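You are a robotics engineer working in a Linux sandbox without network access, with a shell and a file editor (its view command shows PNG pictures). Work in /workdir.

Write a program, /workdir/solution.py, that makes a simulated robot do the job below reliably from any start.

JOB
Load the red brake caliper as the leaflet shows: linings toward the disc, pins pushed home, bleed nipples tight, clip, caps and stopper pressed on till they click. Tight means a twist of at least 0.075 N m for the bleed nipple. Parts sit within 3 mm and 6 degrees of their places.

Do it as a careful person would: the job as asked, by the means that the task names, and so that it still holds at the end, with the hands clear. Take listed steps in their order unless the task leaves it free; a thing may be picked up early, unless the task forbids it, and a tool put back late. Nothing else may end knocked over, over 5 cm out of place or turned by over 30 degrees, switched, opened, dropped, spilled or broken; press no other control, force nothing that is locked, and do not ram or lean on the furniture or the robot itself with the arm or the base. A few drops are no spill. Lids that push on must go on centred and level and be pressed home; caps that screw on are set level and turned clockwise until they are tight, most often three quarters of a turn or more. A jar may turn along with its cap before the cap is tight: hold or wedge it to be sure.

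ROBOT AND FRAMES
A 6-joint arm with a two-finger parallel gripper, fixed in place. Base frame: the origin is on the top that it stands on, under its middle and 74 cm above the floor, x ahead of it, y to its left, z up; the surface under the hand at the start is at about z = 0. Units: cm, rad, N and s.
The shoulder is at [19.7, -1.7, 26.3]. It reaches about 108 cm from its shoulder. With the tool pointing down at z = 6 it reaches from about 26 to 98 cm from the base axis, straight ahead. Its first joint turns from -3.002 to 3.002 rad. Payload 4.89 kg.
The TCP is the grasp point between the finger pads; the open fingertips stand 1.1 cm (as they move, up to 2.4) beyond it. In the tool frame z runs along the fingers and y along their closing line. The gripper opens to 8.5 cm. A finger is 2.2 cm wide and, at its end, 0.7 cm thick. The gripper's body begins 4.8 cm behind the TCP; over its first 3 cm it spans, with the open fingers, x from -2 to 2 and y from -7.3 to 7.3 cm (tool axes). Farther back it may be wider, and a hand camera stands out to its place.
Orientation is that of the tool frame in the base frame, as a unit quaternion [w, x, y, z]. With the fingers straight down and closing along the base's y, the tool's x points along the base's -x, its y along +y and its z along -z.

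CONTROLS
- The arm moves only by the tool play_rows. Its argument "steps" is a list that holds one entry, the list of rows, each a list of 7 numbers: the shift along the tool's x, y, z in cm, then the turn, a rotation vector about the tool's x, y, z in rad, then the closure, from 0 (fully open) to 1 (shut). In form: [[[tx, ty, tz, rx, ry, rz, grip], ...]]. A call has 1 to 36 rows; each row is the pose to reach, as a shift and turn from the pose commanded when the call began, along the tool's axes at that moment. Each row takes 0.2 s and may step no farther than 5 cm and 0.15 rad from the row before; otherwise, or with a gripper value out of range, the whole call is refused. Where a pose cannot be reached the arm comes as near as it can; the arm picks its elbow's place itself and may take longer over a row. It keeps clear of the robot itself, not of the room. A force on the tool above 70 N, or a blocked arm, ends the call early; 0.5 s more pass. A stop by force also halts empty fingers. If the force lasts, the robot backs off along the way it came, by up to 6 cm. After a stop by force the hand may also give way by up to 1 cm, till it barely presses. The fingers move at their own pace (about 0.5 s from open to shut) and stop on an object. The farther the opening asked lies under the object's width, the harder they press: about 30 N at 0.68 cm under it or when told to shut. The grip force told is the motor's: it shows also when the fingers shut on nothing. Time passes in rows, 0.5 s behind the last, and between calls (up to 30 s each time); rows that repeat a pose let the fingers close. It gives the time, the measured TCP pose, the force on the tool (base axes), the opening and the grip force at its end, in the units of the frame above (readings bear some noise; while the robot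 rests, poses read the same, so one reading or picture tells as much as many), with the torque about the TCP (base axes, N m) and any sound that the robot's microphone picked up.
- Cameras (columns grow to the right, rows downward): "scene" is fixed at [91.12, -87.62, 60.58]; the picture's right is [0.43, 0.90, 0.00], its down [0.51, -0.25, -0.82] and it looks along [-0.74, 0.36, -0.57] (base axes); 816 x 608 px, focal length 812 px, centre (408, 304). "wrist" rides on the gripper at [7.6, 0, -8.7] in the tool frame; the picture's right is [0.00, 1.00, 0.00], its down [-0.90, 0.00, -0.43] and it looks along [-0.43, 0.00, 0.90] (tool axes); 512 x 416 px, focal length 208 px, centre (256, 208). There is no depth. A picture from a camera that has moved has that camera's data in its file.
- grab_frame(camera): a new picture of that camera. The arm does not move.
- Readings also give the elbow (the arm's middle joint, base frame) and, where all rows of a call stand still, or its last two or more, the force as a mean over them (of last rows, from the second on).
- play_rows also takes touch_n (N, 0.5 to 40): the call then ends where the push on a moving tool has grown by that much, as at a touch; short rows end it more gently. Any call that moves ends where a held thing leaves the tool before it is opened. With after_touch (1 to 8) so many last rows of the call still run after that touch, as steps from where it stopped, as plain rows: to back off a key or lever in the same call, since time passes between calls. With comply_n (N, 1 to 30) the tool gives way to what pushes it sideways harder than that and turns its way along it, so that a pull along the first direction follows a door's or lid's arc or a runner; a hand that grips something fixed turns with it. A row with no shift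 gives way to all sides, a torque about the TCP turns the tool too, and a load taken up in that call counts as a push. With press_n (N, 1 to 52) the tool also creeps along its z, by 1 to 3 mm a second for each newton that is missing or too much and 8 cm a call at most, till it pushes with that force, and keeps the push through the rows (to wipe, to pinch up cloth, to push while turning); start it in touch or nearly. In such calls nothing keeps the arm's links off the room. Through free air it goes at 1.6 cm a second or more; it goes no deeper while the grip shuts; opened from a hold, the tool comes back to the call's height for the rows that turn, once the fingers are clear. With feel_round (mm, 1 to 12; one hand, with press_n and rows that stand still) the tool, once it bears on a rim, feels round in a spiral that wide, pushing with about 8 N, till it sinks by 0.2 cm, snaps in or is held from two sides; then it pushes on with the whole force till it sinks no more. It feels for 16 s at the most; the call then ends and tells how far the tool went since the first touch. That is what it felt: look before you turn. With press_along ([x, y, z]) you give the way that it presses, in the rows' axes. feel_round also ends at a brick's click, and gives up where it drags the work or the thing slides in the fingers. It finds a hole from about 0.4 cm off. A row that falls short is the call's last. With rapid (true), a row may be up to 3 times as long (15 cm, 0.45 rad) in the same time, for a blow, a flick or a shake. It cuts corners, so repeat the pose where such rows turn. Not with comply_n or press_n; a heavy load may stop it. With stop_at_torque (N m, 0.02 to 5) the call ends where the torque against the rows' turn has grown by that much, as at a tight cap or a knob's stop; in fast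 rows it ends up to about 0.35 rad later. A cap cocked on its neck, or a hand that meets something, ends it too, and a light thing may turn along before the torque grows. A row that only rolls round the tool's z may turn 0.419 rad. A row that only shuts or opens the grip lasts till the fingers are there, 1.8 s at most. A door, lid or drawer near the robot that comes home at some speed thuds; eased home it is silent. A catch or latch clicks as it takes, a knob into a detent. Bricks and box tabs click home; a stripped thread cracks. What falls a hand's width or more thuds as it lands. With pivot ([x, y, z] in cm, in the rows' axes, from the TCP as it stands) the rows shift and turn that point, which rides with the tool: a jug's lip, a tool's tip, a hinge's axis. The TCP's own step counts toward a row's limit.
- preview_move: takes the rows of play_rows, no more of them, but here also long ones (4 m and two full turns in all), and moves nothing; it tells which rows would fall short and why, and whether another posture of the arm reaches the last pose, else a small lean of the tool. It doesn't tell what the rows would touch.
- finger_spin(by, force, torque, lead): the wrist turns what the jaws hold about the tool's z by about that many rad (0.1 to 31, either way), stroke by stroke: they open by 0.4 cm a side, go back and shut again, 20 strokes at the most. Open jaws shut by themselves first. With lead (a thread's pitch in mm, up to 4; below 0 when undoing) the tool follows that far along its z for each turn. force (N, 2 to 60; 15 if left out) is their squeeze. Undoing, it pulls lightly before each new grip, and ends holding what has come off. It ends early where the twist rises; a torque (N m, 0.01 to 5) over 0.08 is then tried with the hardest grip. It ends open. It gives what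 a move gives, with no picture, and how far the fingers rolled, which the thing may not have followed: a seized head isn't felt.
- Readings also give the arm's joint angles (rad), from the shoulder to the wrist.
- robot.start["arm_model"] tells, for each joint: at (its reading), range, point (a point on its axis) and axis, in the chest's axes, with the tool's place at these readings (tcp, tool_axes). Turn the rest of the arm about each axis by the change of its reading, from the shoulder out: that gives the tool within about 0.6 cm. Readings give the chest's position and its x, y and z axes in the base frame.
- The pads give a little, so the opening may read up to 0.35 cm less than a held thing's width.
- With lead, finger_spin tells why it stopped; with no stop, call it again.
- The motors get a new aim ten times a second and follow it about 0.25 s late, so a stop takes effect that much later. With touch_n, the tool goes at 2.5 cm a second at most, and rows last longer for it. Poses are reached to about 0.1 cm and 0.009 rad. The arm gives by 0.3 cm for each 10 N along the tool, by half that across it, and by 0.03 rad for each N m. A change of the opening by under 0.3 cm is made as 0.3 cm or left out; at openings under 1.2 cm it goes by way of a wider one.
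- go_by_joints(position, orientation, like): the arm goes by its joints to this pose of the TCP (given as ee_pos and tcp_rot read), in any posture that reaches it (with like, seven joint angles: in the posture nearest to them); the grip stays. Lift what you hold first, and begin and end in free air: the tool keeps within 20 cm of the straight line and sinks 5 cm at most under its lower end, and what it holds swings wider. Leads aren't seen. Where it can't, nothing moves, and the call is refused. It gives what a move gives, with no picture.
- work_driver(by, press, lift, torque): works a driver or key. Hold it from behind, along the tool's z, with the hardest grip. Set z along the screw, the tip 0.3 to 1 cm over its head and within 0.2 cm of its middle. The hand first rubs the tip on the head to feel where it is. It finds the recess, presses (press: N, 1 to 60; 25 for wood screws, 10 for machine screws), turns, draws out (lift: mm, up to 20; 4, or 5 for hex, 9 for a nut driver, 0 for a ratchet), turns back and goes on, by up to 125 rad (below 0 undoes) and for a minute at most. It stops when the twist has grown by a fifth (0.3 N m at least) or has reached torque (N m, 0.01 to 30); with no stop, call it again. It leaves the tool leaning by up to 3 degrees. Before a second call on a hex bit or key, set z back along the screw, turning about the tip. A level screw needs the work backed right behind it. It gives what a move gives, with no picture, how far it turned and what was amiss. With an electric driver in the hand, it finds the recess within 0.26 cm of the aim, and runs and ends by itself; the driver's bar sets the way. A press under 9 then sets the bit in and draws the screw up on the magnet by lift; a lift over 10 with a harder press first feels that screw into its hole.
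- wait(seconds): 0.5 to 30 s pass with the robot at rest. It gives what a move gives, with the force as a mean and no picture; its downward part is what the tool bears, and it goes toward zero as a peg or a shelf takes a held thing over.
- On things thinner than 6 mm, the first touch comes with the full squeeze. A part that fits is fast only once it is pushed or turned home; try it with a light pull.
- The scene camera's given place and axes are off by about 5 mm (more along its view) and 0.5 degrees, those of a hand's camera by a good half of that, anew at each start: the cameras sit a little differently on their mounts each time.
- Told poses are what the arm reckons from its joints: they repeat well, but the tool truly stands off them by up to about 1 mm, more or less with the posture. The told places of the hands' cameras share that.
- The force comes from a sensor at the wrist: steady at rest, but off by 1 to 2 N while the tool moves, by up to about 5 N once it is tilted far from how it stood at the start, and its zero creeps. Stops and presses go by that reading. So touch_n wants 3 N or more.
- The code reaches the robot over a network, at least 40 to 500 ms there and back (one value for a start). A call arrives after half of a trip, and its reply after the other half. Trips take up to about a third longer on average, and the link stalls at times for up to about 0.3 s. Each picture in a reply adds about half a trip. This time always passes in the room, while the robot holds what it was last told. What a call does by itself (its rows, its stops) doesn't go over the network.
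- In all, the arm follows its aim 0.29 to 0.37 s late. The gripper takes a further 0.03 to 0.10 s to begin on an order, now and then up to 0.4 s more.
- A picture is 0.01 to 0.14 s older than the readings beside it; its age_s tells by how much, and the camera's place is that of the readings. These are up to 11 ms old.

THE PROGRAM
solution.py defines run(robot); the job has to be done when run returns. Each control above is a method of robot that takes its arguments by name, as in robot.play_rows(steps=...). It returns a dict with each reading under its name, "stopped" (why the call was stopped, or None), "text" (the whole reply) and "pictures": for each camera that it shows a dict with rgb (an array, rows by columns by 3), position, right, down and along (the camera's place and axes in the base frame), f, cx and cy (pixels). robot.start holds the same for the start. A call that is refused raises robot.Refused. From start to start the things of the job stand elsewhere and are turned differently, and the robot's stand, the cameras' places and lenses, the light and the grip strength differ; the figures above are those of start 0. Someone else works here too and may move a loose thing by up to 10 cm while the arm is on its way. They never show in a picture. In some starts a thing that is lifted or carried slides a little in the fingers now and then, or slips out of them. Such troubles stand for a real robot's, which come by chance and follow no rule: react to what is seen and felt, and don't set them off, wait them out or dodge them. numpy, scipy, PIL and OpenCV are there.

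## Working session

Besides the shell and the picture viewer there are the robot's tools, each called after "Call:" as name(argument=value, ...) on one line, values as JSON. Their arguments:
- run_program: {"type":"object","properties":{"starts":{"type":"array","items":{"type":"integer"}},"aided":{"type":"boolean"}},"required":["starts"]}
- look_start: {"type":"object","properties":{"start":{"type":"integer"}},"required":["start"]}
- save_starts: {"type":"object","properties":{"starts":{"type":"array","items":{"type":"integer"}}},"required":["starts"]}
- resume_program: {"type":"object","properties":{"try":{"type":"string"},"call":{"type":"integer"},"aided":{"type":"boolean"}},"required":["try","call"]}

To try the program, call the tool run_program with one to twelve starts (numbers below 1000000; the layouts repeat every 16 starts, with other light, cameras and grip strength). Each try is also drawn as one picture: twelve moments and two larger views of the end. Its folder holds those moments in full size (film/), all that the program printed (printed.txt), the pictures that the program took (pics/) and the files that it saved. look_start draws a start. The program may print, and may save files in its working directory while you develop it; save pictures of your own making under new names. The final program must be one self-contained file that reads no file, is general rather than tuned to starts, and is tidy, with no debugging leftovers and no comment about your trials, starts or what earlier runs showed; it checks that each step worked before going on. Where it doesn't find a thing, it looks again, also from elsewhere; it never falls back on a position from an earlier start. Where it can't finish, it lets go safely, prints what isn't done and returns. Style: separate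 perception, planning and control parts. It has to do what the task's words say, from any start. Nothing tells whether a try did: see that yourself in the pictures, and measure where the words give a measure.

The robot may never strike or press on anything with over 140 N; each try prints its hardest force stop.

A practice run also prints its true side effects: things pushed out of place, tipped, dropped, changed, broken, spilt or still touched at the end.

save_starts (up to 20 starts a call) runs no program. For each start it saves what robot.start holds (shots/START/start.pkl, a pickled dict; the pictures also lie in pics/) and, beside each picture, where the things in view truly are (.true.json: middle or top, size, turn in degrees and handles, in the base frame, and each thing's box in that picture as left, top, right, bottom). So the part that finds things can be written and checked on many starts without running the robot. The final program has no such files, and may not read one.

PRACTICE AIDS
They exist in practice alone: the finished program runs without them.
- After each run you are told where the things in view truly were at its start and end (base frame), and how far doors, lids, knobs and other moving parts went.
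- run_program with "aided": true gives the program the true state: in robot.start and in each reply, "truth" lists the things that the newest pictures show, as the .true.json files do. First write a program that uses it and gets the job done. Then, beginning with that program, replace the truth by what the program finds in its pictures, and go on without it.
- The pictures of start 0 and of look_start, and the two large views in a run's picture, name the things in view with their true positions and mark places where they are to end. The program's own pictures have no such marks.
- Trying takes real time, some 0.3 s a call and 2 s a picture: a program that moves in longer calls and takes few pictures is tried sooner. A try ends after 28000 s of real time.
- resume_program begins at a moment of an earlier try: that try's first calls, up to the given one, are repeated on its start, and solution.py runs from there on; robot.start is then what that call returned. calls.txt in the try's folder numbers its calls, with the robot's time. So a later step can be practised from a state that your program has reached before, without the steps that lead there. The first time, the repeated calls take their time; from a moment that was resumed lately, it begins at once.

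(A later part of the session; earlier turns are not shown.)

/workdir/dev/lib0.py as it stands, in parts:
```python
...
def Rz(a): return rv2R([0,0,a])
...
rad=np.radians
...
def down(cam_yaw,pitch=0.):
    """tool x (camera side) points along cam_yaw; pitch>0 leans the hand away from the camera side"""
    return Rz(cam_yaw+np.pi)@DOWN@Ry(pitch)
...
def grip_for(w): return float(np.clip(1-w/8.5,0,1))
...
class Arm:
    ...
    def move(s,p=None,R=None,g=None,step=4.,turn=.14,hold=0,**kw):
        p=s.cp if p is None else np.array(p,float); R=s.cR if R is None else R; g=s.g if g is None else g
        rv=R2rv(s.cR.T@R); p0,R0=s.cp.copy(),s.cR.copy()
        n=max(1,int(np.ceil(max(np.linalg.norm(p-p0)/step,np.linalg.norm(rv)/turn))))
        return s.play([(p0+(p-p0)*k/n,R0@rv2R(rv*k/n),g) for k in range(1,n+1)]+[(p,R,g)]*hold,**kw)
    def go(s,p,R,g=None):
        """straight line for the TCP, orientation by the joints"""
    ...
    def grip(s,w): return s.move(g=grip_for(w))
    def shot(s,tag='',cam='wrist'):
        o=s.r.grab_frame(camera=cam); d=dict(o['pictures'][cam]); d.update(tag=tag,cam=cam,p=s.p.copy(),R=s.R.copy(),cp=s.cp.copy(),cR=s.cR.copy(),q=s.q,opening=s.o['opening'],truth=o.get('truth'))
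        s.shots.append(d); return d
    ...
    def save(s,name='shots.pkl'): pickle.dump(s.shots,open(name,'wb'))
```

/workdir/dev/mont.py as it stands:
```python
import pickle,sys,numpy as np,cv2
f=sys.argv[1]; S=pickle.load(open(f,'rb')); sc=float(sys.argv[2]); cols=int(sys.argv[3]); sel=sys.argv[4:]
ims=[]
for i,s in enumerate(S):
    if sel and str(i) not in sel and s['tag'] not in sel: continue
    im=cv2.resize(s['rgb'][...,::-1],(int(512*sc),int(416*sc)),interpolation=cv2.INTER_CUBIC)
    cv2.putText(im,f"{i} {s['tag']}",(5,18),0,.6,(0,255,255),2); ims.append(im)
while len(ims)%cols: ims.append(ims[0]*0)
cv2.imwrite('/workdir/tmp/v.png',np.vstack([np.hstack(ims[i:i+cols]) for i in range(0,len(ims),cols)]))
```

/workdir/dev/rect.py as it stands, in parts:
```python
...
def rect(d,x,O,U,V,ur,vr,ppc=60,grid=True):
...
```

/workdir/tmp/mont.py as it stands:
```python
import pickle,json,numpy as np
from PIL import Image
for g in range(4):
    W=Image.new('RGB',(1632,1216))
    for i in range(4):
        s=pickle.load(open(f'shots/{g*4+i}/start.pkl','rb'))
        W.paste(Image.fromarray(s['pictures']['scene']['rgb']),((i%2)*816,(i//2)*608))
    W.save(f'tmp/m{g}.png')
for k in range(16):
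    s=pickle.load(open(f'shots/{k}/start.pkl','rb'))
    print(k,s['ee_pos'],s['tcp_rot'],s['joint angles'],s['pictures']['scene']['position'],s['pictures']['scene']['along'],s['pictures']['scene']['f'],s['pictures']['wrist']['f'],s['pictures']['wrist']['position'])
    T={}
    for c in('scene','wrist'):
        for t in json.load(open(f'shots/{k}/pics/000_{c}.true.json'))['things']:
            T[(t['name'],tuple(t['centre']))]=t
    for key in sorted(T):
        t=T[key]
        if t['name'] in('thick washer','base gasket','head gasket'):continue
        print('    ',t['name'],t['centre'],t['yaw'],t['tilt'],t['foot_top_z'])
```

View /workdir/tmp/v.png

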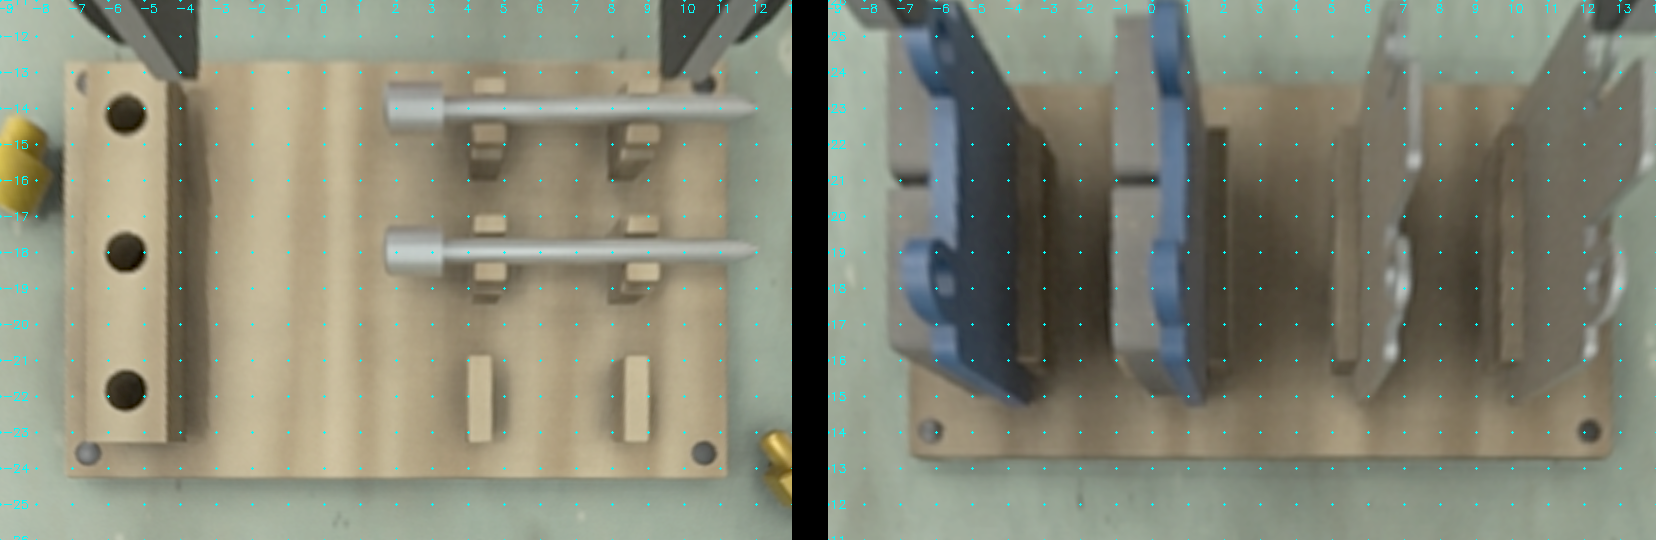

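```bash
cd /workdir
cat >> dev/lib0.py <<'E'
def tip(w):
    """fingertips beyond the TCP at opening w"""
    return 1.1+1.3*(1-(w/8.5)**2)
class Bench:
    def __init__(s,O,yaw): s.O=np.array(O,float); s.yaw=yaw; s.B=Rz(yaw)
    def P(s,u,v,z): return s.O+s.B@[u,v,z]
    def D(s,cam,pitch=0): return down(s.yaw+rad(cam),rad(pitch))
    def L(s,p): return s.B.T@(np.array(p)-s.O)
def rep(a,b,tag):
    o=a.o; print(f"{tag:12s} t={o['clock']:.0f} p={b.L(a.p)} cmd={b.L(a.cp)} F={b.B.T@a.F} T={b.B.T@o['ft_torque']} w={o['opening']} g={o['gripper_force']} stop={o['stopped']}",{k:v for k,v in o.items() if k not in('stopped', 'text', 'clock', 'ee_pos', 'tcp_rot', 'ft_force', 'ft_torque', 'opening', 'gripper_force', 'joint angles', 'elbow', "joints allow a turn about the tool's z of", 'chest position', 'chest axes', 'truth', 'pictures')})
def truth(a,b,names):
    o=a.r.grab_frame(camera='wrist')
    for t in o.get('truth',[]):
        if any(n in t['name'] for n in names): print('     ',t['name'],b.L(t['centre']),t['yaw'],t['tilt'],t['foot_top_z'])
def fine(a,p,R):
    a.move(p,R); a.cp,a.cR=a.p.copy(),a.R.copy(); a.move(p,R)
E
cat > dev/e2.py <<'E'
def run(robot):
    a=Arm(robot); b=Bench([25.8,67.02,0],-np.pi/2)
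    print(robot.grab_frame(camera='wrist').keys())
    for v,cam2,sg in((-4.1,0,1),(.7,180,-1)):
        a.go(b.P(-18.5,v,16),b.D(0),grip_for(3)); 
        z=4.6+2.35
        fine(a,b.P(-18.5,v,z+3),b.D(0)); a.move(b.P(-18.5,v,z),step=1.5); rep(a,b,'at pad'); a.grip(0); rep(a,b,'grip'); a.shot('pad grip')
        a.move(b.P(-18.5,v,z+9),step=3); rep(a,b,'lift'); truth(a,b,['caliper pad']); a.shot('pad held')
        a.go(b.P(0,sg*1.5,z+9),b.D(cam2)); fine(a,b.P(0,sg*1.48,z+6.3),b.D(cam2)); rep(a,b,'above'); a.shot('pad above'); truth(a,b,['caliper pad'])
        a.move(b.P(0,sg*1.48,z+1.8),step=.5,touch_n=6); rep(a,b,'down'); a.shot('pad down')
        a.grip(2.0); rep(a,b,'open'); a.move(a.cp+[0,0,8]); truth(a,b,['caliper pad']); a.shot('pad in')
    for v,sg in((5.7,1),(9.9,-1)):
        a.move([*a.cp[:2],17]); a.go(b.P(-18.5,v,17),b.D(0),grip_for(2)); 
        z=6.6+2.4
        fine(a,b.P(-18.5,v,z+3),b.D(0)); a.move(b.P(-18.5,v,z),step=1.5); rep(a,b,'at shim'); a.grip(0); rep(a,b,'grip'); a.shot('shim grip')
        a.move(b.P(-18.5,v,z+10),step=3); rep(a,b,'lift'); truth(a,b,['shim']); a.shot('shim held')
        a.go(b.P(0,sg*2.5,z+10),b.D(0)); fine(a,b.P(0,sg*2.5,z+8.2),b.D(0)); rep(a,b,'above'); a.shot('shim above'); truth(a,b,['shim'])
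        a.move(b.P(0,sg*2.5,z+5.7),step=.5,touch_n=4); rep(a,b,'down'); a.shot('shim down')
        a.move(b.P(0,sg*2.28,z+5.7),step=.5); rep(a,b,'side')
        a.move(b.P(0,sg*2.28,z+1.0),step=.5,touch_n=6); rep(a,b,'down'); a.shot('shim down2')
        a.grip(1.3); rep(a,b,'open'); a.move(a.cp+[0,0,6]); truth(a,b,['shim','caliper pad']); a.shot('shim in')
    a.save()
E
cat dev/lib0.py dev/e2.py > solution.py
```

```text
(no output)
```

Call:
run_program(starts=[2], aided=true)

```text
start 2: the program ran to its end; ended at 106 s after 89 calls; force stops 0; side effects: none; picture: runs/005_start2/film.png
truly, at the start (base frame, cm): caliper pad middle [21.7, 85.5, 4.0], turned -90.0 degrees; pad shim middle [31.5, 85.5, 4.6], turned -90.0 degrees; pad pin middle [32.2, 48.4, 2.3], turned -90.0 degrees; caliper pad middle [26.5, 85.5, 4.0], turned -90.0 degrees; pad shim middle [35.7, 85.5, 4.6], turned -90.0 degrees; pad pin middle [32.2, 52.0, 2.3], turned -90.0 degrees; spring clip middle [36.7, 70.0, 0.9], turned 106.0 degrees; bleed nipple middle [39.1, 42.7, 0.7], turned -144.0 degrees; bleed nipple middle [40.0, 61.5, 0.7], turned 144.0 degrees; dust cap middle [34.1, 37.5, 0.8], turned 52.0 degrees; dust cap middle [11.7, 42.8, 0.8], turned -33.0 degrees; port stopper middle [17.2, 51.4, 0.9], turned 65.0 degrees
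truly, at the end (base frame, cm): caliper pad middle [23.4, 88.0, 3.4], turned -74.0 degrees; pad shim middle [28.0, 66.9, 5.8], turned -90.0 degrees; pad pin middle [32.2, 48.4, 2.3], turned -90.0 degrees; caliper pad middle [27.7, 78.3, 1.5], turned -166.0 degrees; pad shim middle [23.5, 67.1, 5.8], turned -90.0 degrees; pad pin middle [32.2, 52.0, 2.3], turned -90.0 degrees; spring clip middle [36.7, 70.0, 0.9], turned 106.0 degrees; bleed nipple middle [39.1, 42.7, 0.7], turned -144.0 degrees; bleed nipple middle [40.0, 61.5, 0.7], turned 144.0 degrees; dust cap middle [34.1, 37.5, 0.8], turned 52.0 degrees; dust cap middle [11.7, 42.8, 0.8], turned -33.0 degrees; port stopper middle [17.2, 51.4, 0.9], turned 65.0 degrees; caliper leaflet middle [54.9, 70.1, 13.3], turned -94.0 degrees; thick washer middle [27.6, 26.9, 2.0], turned -90.0 degrees
 tool changed by as much as was asked; the commanded pose now lies on the row's line, as far along as the tool got
down         t=74 p=[ 0.    2.24 10.28] cmd=[ 0.    2.24 10.28] F=[-1.  -0.1  0.7] T=[-0.   -0.06 -0.01] w=0.2 g=24.3 stop=stopped in row 10: the force on the tool changed by as much as was asked; the commanded pose now lies on the row's line, as far along as the tool got {'stopped in row 10': "the force on the tool changed by as much as was asked; the commanded pose now lies on the row's line, as far along as the tool got"}
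open         t=76 p=[ 0.    2.24 10.28] cmd=[ 0.    2.24 10.28] F=[-0.8  0.1  0.2] T=[-0.02 -0.11  0.01] w=1.28 g=0.0 stop=None {'mean force': [-0.07, 0.87, 0.18]}
      caliper pad [-20.98  -2.4    3.4 ] -74.0 90 [2.6, 4.1]
      pad shim [0.12 2.2  5.8 ] -90.0 0 [2.0, 9.6]
      caliper pad [-11.28   1.9    1.5 ] -166.0 92 [0.6, 2.4]
      pad shim [-18.48   9.9    4.6 ] -90.0 0 [0.8, 8.4]
at shim      t=85 p=[-18.48   9.96   9.02] cmd=[-18.5   9.9   9. ] F=[-1.   0.   0.2] T=[-0.03 -0.14  0.01] w=2.0 g=0.1 stop=None {}
grip         t=87 p=[-18.49   9.95   9.04] cmd=[-18.5   9.9   9. ] F=[-0.8  0.1  0.3] T=[-0.1  -0.08  0.01] w=0.2 g=25.2 stop=None {'mean force': [0.07, 0.94, 0.24]}
lift         t=89 p=[-18.53   9.86  19.01] cmd=[-18.5   9.9  19. ] F=[-0.7  0.1 -0.7] T=[-0.03 -0.1  -0.02] w=0.2 g=24.5 stop=None {}
      pad shim [0.12 2.2  5.8 ] -90.0 0 [2.0, 9.6]
      pad shim [-18.58   9.9   14.6 ] -90.0 0 [10.7, 18.4]
above        t=94 p=[-0.01 -2.48 17.23] cmd=[-0.  -2.5 17.2] F=[-0.7  0.2 -0.4] T=[-0.05 -0.09  0.  ] w=0.2 g=24.6 stop=None {}
      pad shim [0.12 2.2  5.8 ] -90.0 0 [2.0, 9.6]
      pad shim [-0.08 -2.5  12.8 ] -90.0 0 [9.0, 16.6]
down         t=97 p=[-0.04 -2.46 14.71] cmd=[-0.  -2.5 14.7] F=[-0.3 -0.3 -0.1] T=[ 0.03 -0.04  0.01] w=0.2 g=25.3 stop=None {}
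side         t=99 p=[-0.05 -2.32 14.69] cmd=[-0.   -2.28 14.7 ] F=[-0.9 -0.2 -0.5] T=[ 0.02 -0.13  0.01] w=0.2 g=25.1 stop=None {}
down         t=102 p=[-0.02 -2.26 10.25] cmd=[-0.   -2.28 10.  ] F=[-0.1 -0.6  4.4] T=[-0.01 -0.29  0.  ] w=0.2 g=24.3 stop=None {}
open         t=104 p=[-0.02 -2.25 10.24] cmd=[-0.   -2.28 10.  ] F=[-1.4 -0.1  0.3] T=[-0.   -0.19  0.01] w=1.28 g=0.0 stop=None {'mean force': [-0.22, 1.49, 0.33]}
      caliper pad [-20.98  -2.4    3.4 ] -74.0 90 [2.6, 4.1]
      pad shim [0.12 2.2  5.8 ] -90.0 0 [2.0, 9.6]
      caliper pad [-11.28   1.9    1.5 ] -166.0 92 [0.6, 2.4]
      pad shim [-0.08 -2.3   5.8 ] -90.0 0 [2.0, 9.6]
```

```bash
cd /workdir; cut -c1-150 runs/005_start2/printed.txt | head -34; python3 dev/mont.py runs/005_start2/shots.pkl .9 3 0 1 2 5 6 10
```

```text
dict_keys(['stopped', 'text', 'taken', 'truth', 'pictures'])
at pad       t=7 p=[-18.48  -4.1    6.88] cmd=[-18.5   -4.1    6.95] F=[-1.3  0.1 -0.7] T=[-0.02 -0.17  0.  ] w=3.04 g=0.1 stop=None {}
grip         t=9 p=[-18.47  -4.11   6.89] cmd=[-18.5   -4.1    6.95] F=[-0.5 -0.2 -0.7] T=[ 0.02 -0.13  0.  ] w=1.48 g=30.9 stop=None {'mean force': [
STOP stopped in row 3: the held thing left the tool; the commanded pose is now the measured one
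lift         t=11 p=[-18.47  -4.11  15.86] cmd=[-18.47  -4.11  15.86] F=[-0.9  0.4 -0.5] T=[-0.07 -0.12 -0.03] w=0.0 g=23.4 stop=stopped in row 3: the
      caliper pad [-18.48  -2.3    4.5 ] -90.0 46 [1.7, 7.3]
      caliper pad [-18.48   0.9    4.1 ] -90.0 3 [0.8, 7.4]
above        t=16 p=[-0.01  1.45 13.23] cmd=[ 0.    1.48 13.25] F=[-0.8  0.4  0.2] T=[-0.07 -0.1   0.01] w=0.0 g=23.1 stop=None {}
      caliper pad [-18.48  -2.3    4.5 ] -90.0 46 [1.7, 7.3]
      caliper pad [-18.48   0.9    4.1 ] -90.0 3 [0.8, 7.4]
down         t=19 p=[-0.05  1.46  8.76] cmd=[0.   1.48 8.75] F=[-0.9  0.1  0.2] T=[-0.02 -0.11  0.  ] w=0.0 g=22.7 stop=None {}
open         t=21 p=[-0.04  1.46  8.76] cmd=[0.   1.48 8.75] F=[-0.8 -0.1  0.4] T=[-0.  -0.1  0. ] w=2.0 g=0.0 stop=None {'mean force': [-0.13, 0.9, 0
      caliper pad [-18.48  -2.3    4.5 ] -90.0 46 [1.7, 7.3]
      caliper pad [-18.48   0.9    4.1 ] -90.0 3 [0.8, 7.4]
at pad       t=29 p=[-18.65   0.72   7.99] cmd=[-18.5    0.7    6.95] F=[ 3.7 -0.7 19.7] T=[-0.52 -0.11  0.05] w=3.16 g=2.9 stop=None {}
grip         t=30 p=[-18.65   0.71   8.05] cmd=[-18.5    0.7    6.95] F=[ 4.6 -1.1 20.3] T=[-0.07 -0.07 -0.02] w=1.48 g=31.2 stop=None {'mean force': 
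lift         t=32 p=[-18.51   0.69  15.94] cmd=[-18.5    0.7   15.95] F=[-0.5  0.2 -2. ] T=[-0.03 -0.07 -0.02] w=1.48 g=30.7 stop=None {}
      caliper pad [-18.48  -1.6    3.4 ] -90.0 90 [2.6, 4.1]
      caliper pad [-18.28   0.7   11.9 ] -90.0 1 [8.6, 15.2]
STOP stopped in row 18: the held thing left the tool; the commanded pose is now the measured one
above        t=41 p=[-0.02 -1.48 13.26] cmd=[-0.   -1.48 13.25] F=[-1.1 -0.4  0.1] T=[ 0.03 -0.15  0.  ] w=0.0 g=25.0 stop=None {}
      caliper pad [-20.98  -2.4    3.4 ] -74.0 90 [2.6, 4.1]
      caliper pad [-11.28   1.9    1.5 ] -166.0 92 [0.6, 2.4]
down         t=44 p=[ 0.01 -1.52  8.74] cmd=[-0.   -1.48  8.75] F=[-0.5  0.3  0.4] T=[-0.05 -0.06  0.01] w=0.0 g=25.5 stop=None {}
open         t=46 p=[ 0.01 -1.53  8.76] cmd=[-0.   -1.48  8.75] F=[-0.6  0.7  0.7] T=[-0.1  -0.07  0.  ] w=2.0 g=0.0 stop=None {'mean force': [0.59, 0
      caliper pad [-20.98  -2.4    3.4 ] -74.0 90 [2.6, 4.1]
      caliper pad [-11.28   1.9    1.5 ] -166.0 92 [0.6, 2.4]
at shim      t=58 p=[-18.56   5.72   9.04] cmd=[-18.5   5.7   9. ] F=[-0.9  0.2 -0.1] T=[-0.04 -0.13  0.02] w=2.0 g=0.0 stop=None {}
grip         t=60 p=[-18.56   5.71   9.06] cmd=[-18.5   5.7   9. ] F=[-1.   0.2  0.2] T=[-0.09 -0.15  0.01] w=0.2 g=24.1 stop=None {'mean force': [0.2
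lift         t=62 p=[-18.52   5.67  19.04] cmd=[-18.5   5.7  19. ] F=[-0.6  0.2 -1.1] T=[-0.04 -0.08 -0.02] w=0.2 g=24.7 stop=None {}
      pad shim [-18.38   5.7   14.6 ] -90.0 0 [10.8, 18.4]
      pad shim [-18.48   9.9    4.6 ] -90.0 0 [0.8, 8.4]
above        t=67 p=[ 0.05  2.51 17.15] cmd=[ 0.   2.5 17.2] F=[-1.9  0.5 -0.7] T=[-0.09 -0.25  0.01] w=0.2 g=24.9 stop=None {}
      pad shim [ 0.12  2.5  12.7 ] -90.0 1 [8.8, 16.5]
```

View /workdir/tmp/v.png

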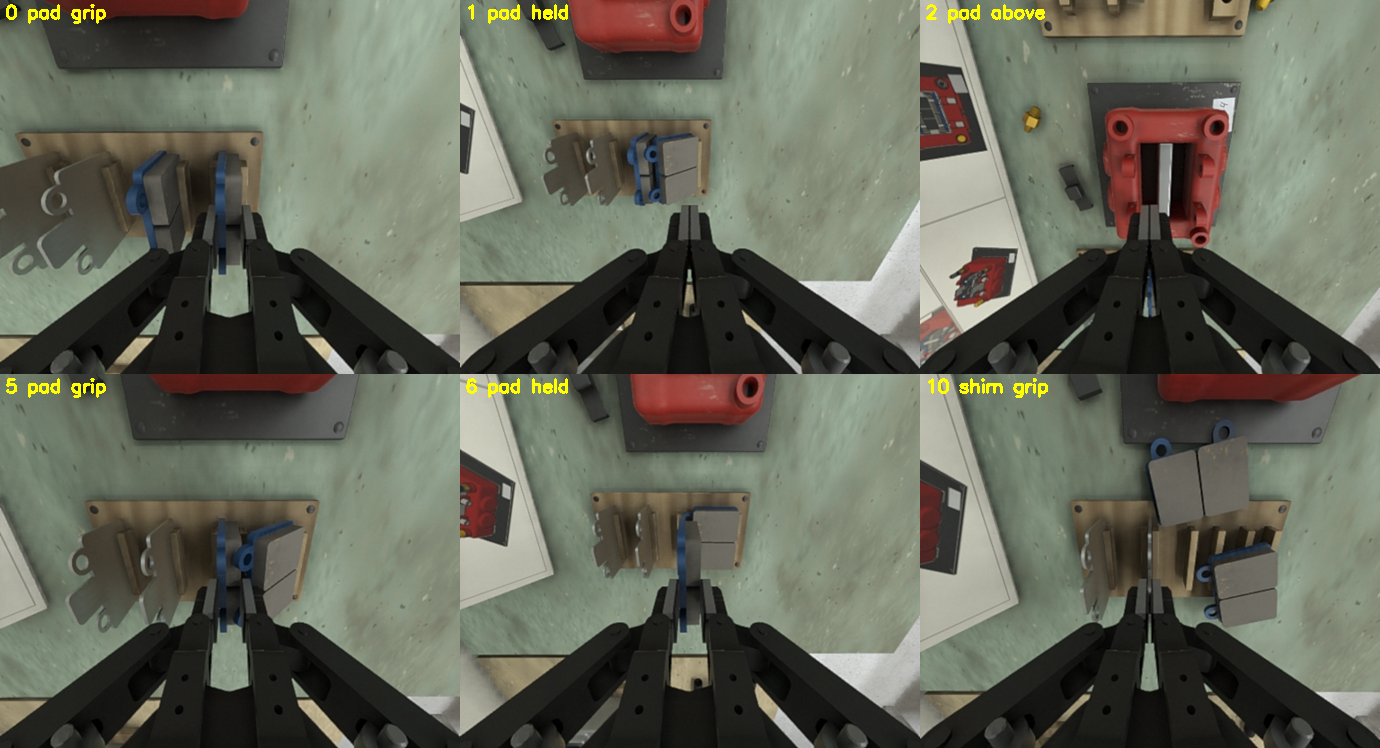

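```bash
cd /workdir; cat >> dev/lib0.py <<'E'
def bench_from_truth(T):
    pins=[t for t in T if t['name']=='pad pin']; yaw=rad(pins[0]['yaw']); B=Rz(yaw)
    c=np.mean([t['centre'] for t in pins],0); O=c-B@[16.81,6.4,0]; O[2]=0; return Bench(O,yaw)
E
cat > dev/e2.py <<'E'
def run(robot):
    a=Arm(robot); b=bench_from_truth(robot.start['truth'])
    for v,dz in((-4.1,0),(.7,-.8),(-4.1,-.8),(.7,0)):
        a.move([*a.cp[:2],max(a.cp[2],17)]); a.go(b.P(-18.5,v,16),b.D(0),grip_for(3)); 
        z=4.6+2.35+dz
        fine(a,b.P(-18.5,v,z+3),b.D(0)); a.move(b.P(-18.5,v,z),step=1.5); a.grip(0); rep(a,b,'grip')
        o=a.move(b.P(-18.5,v,z+9),step=3); truth(a,b,['caliper pad'])
        if o['stopped']: break
        o=a.go(b.P(0,0,z+9),b.D(180)); 
        if o['stopped']: break
        o=a.go(b.P(-18.5,v,z+9),b.D(0)); truth(a,b,['caliper pad'])
        if o['stopped']: break
        fine(a,b.P(-18.5,v,z+3),b.D(0)); a.move(b.P(-18.5,v,z-.3),step=.5,touch_n=5); print(b.L(a.p)); a.grip(3)
E
cat dev/lib0.py dev/e2.py > solution.py
```

```text
(no output)
```

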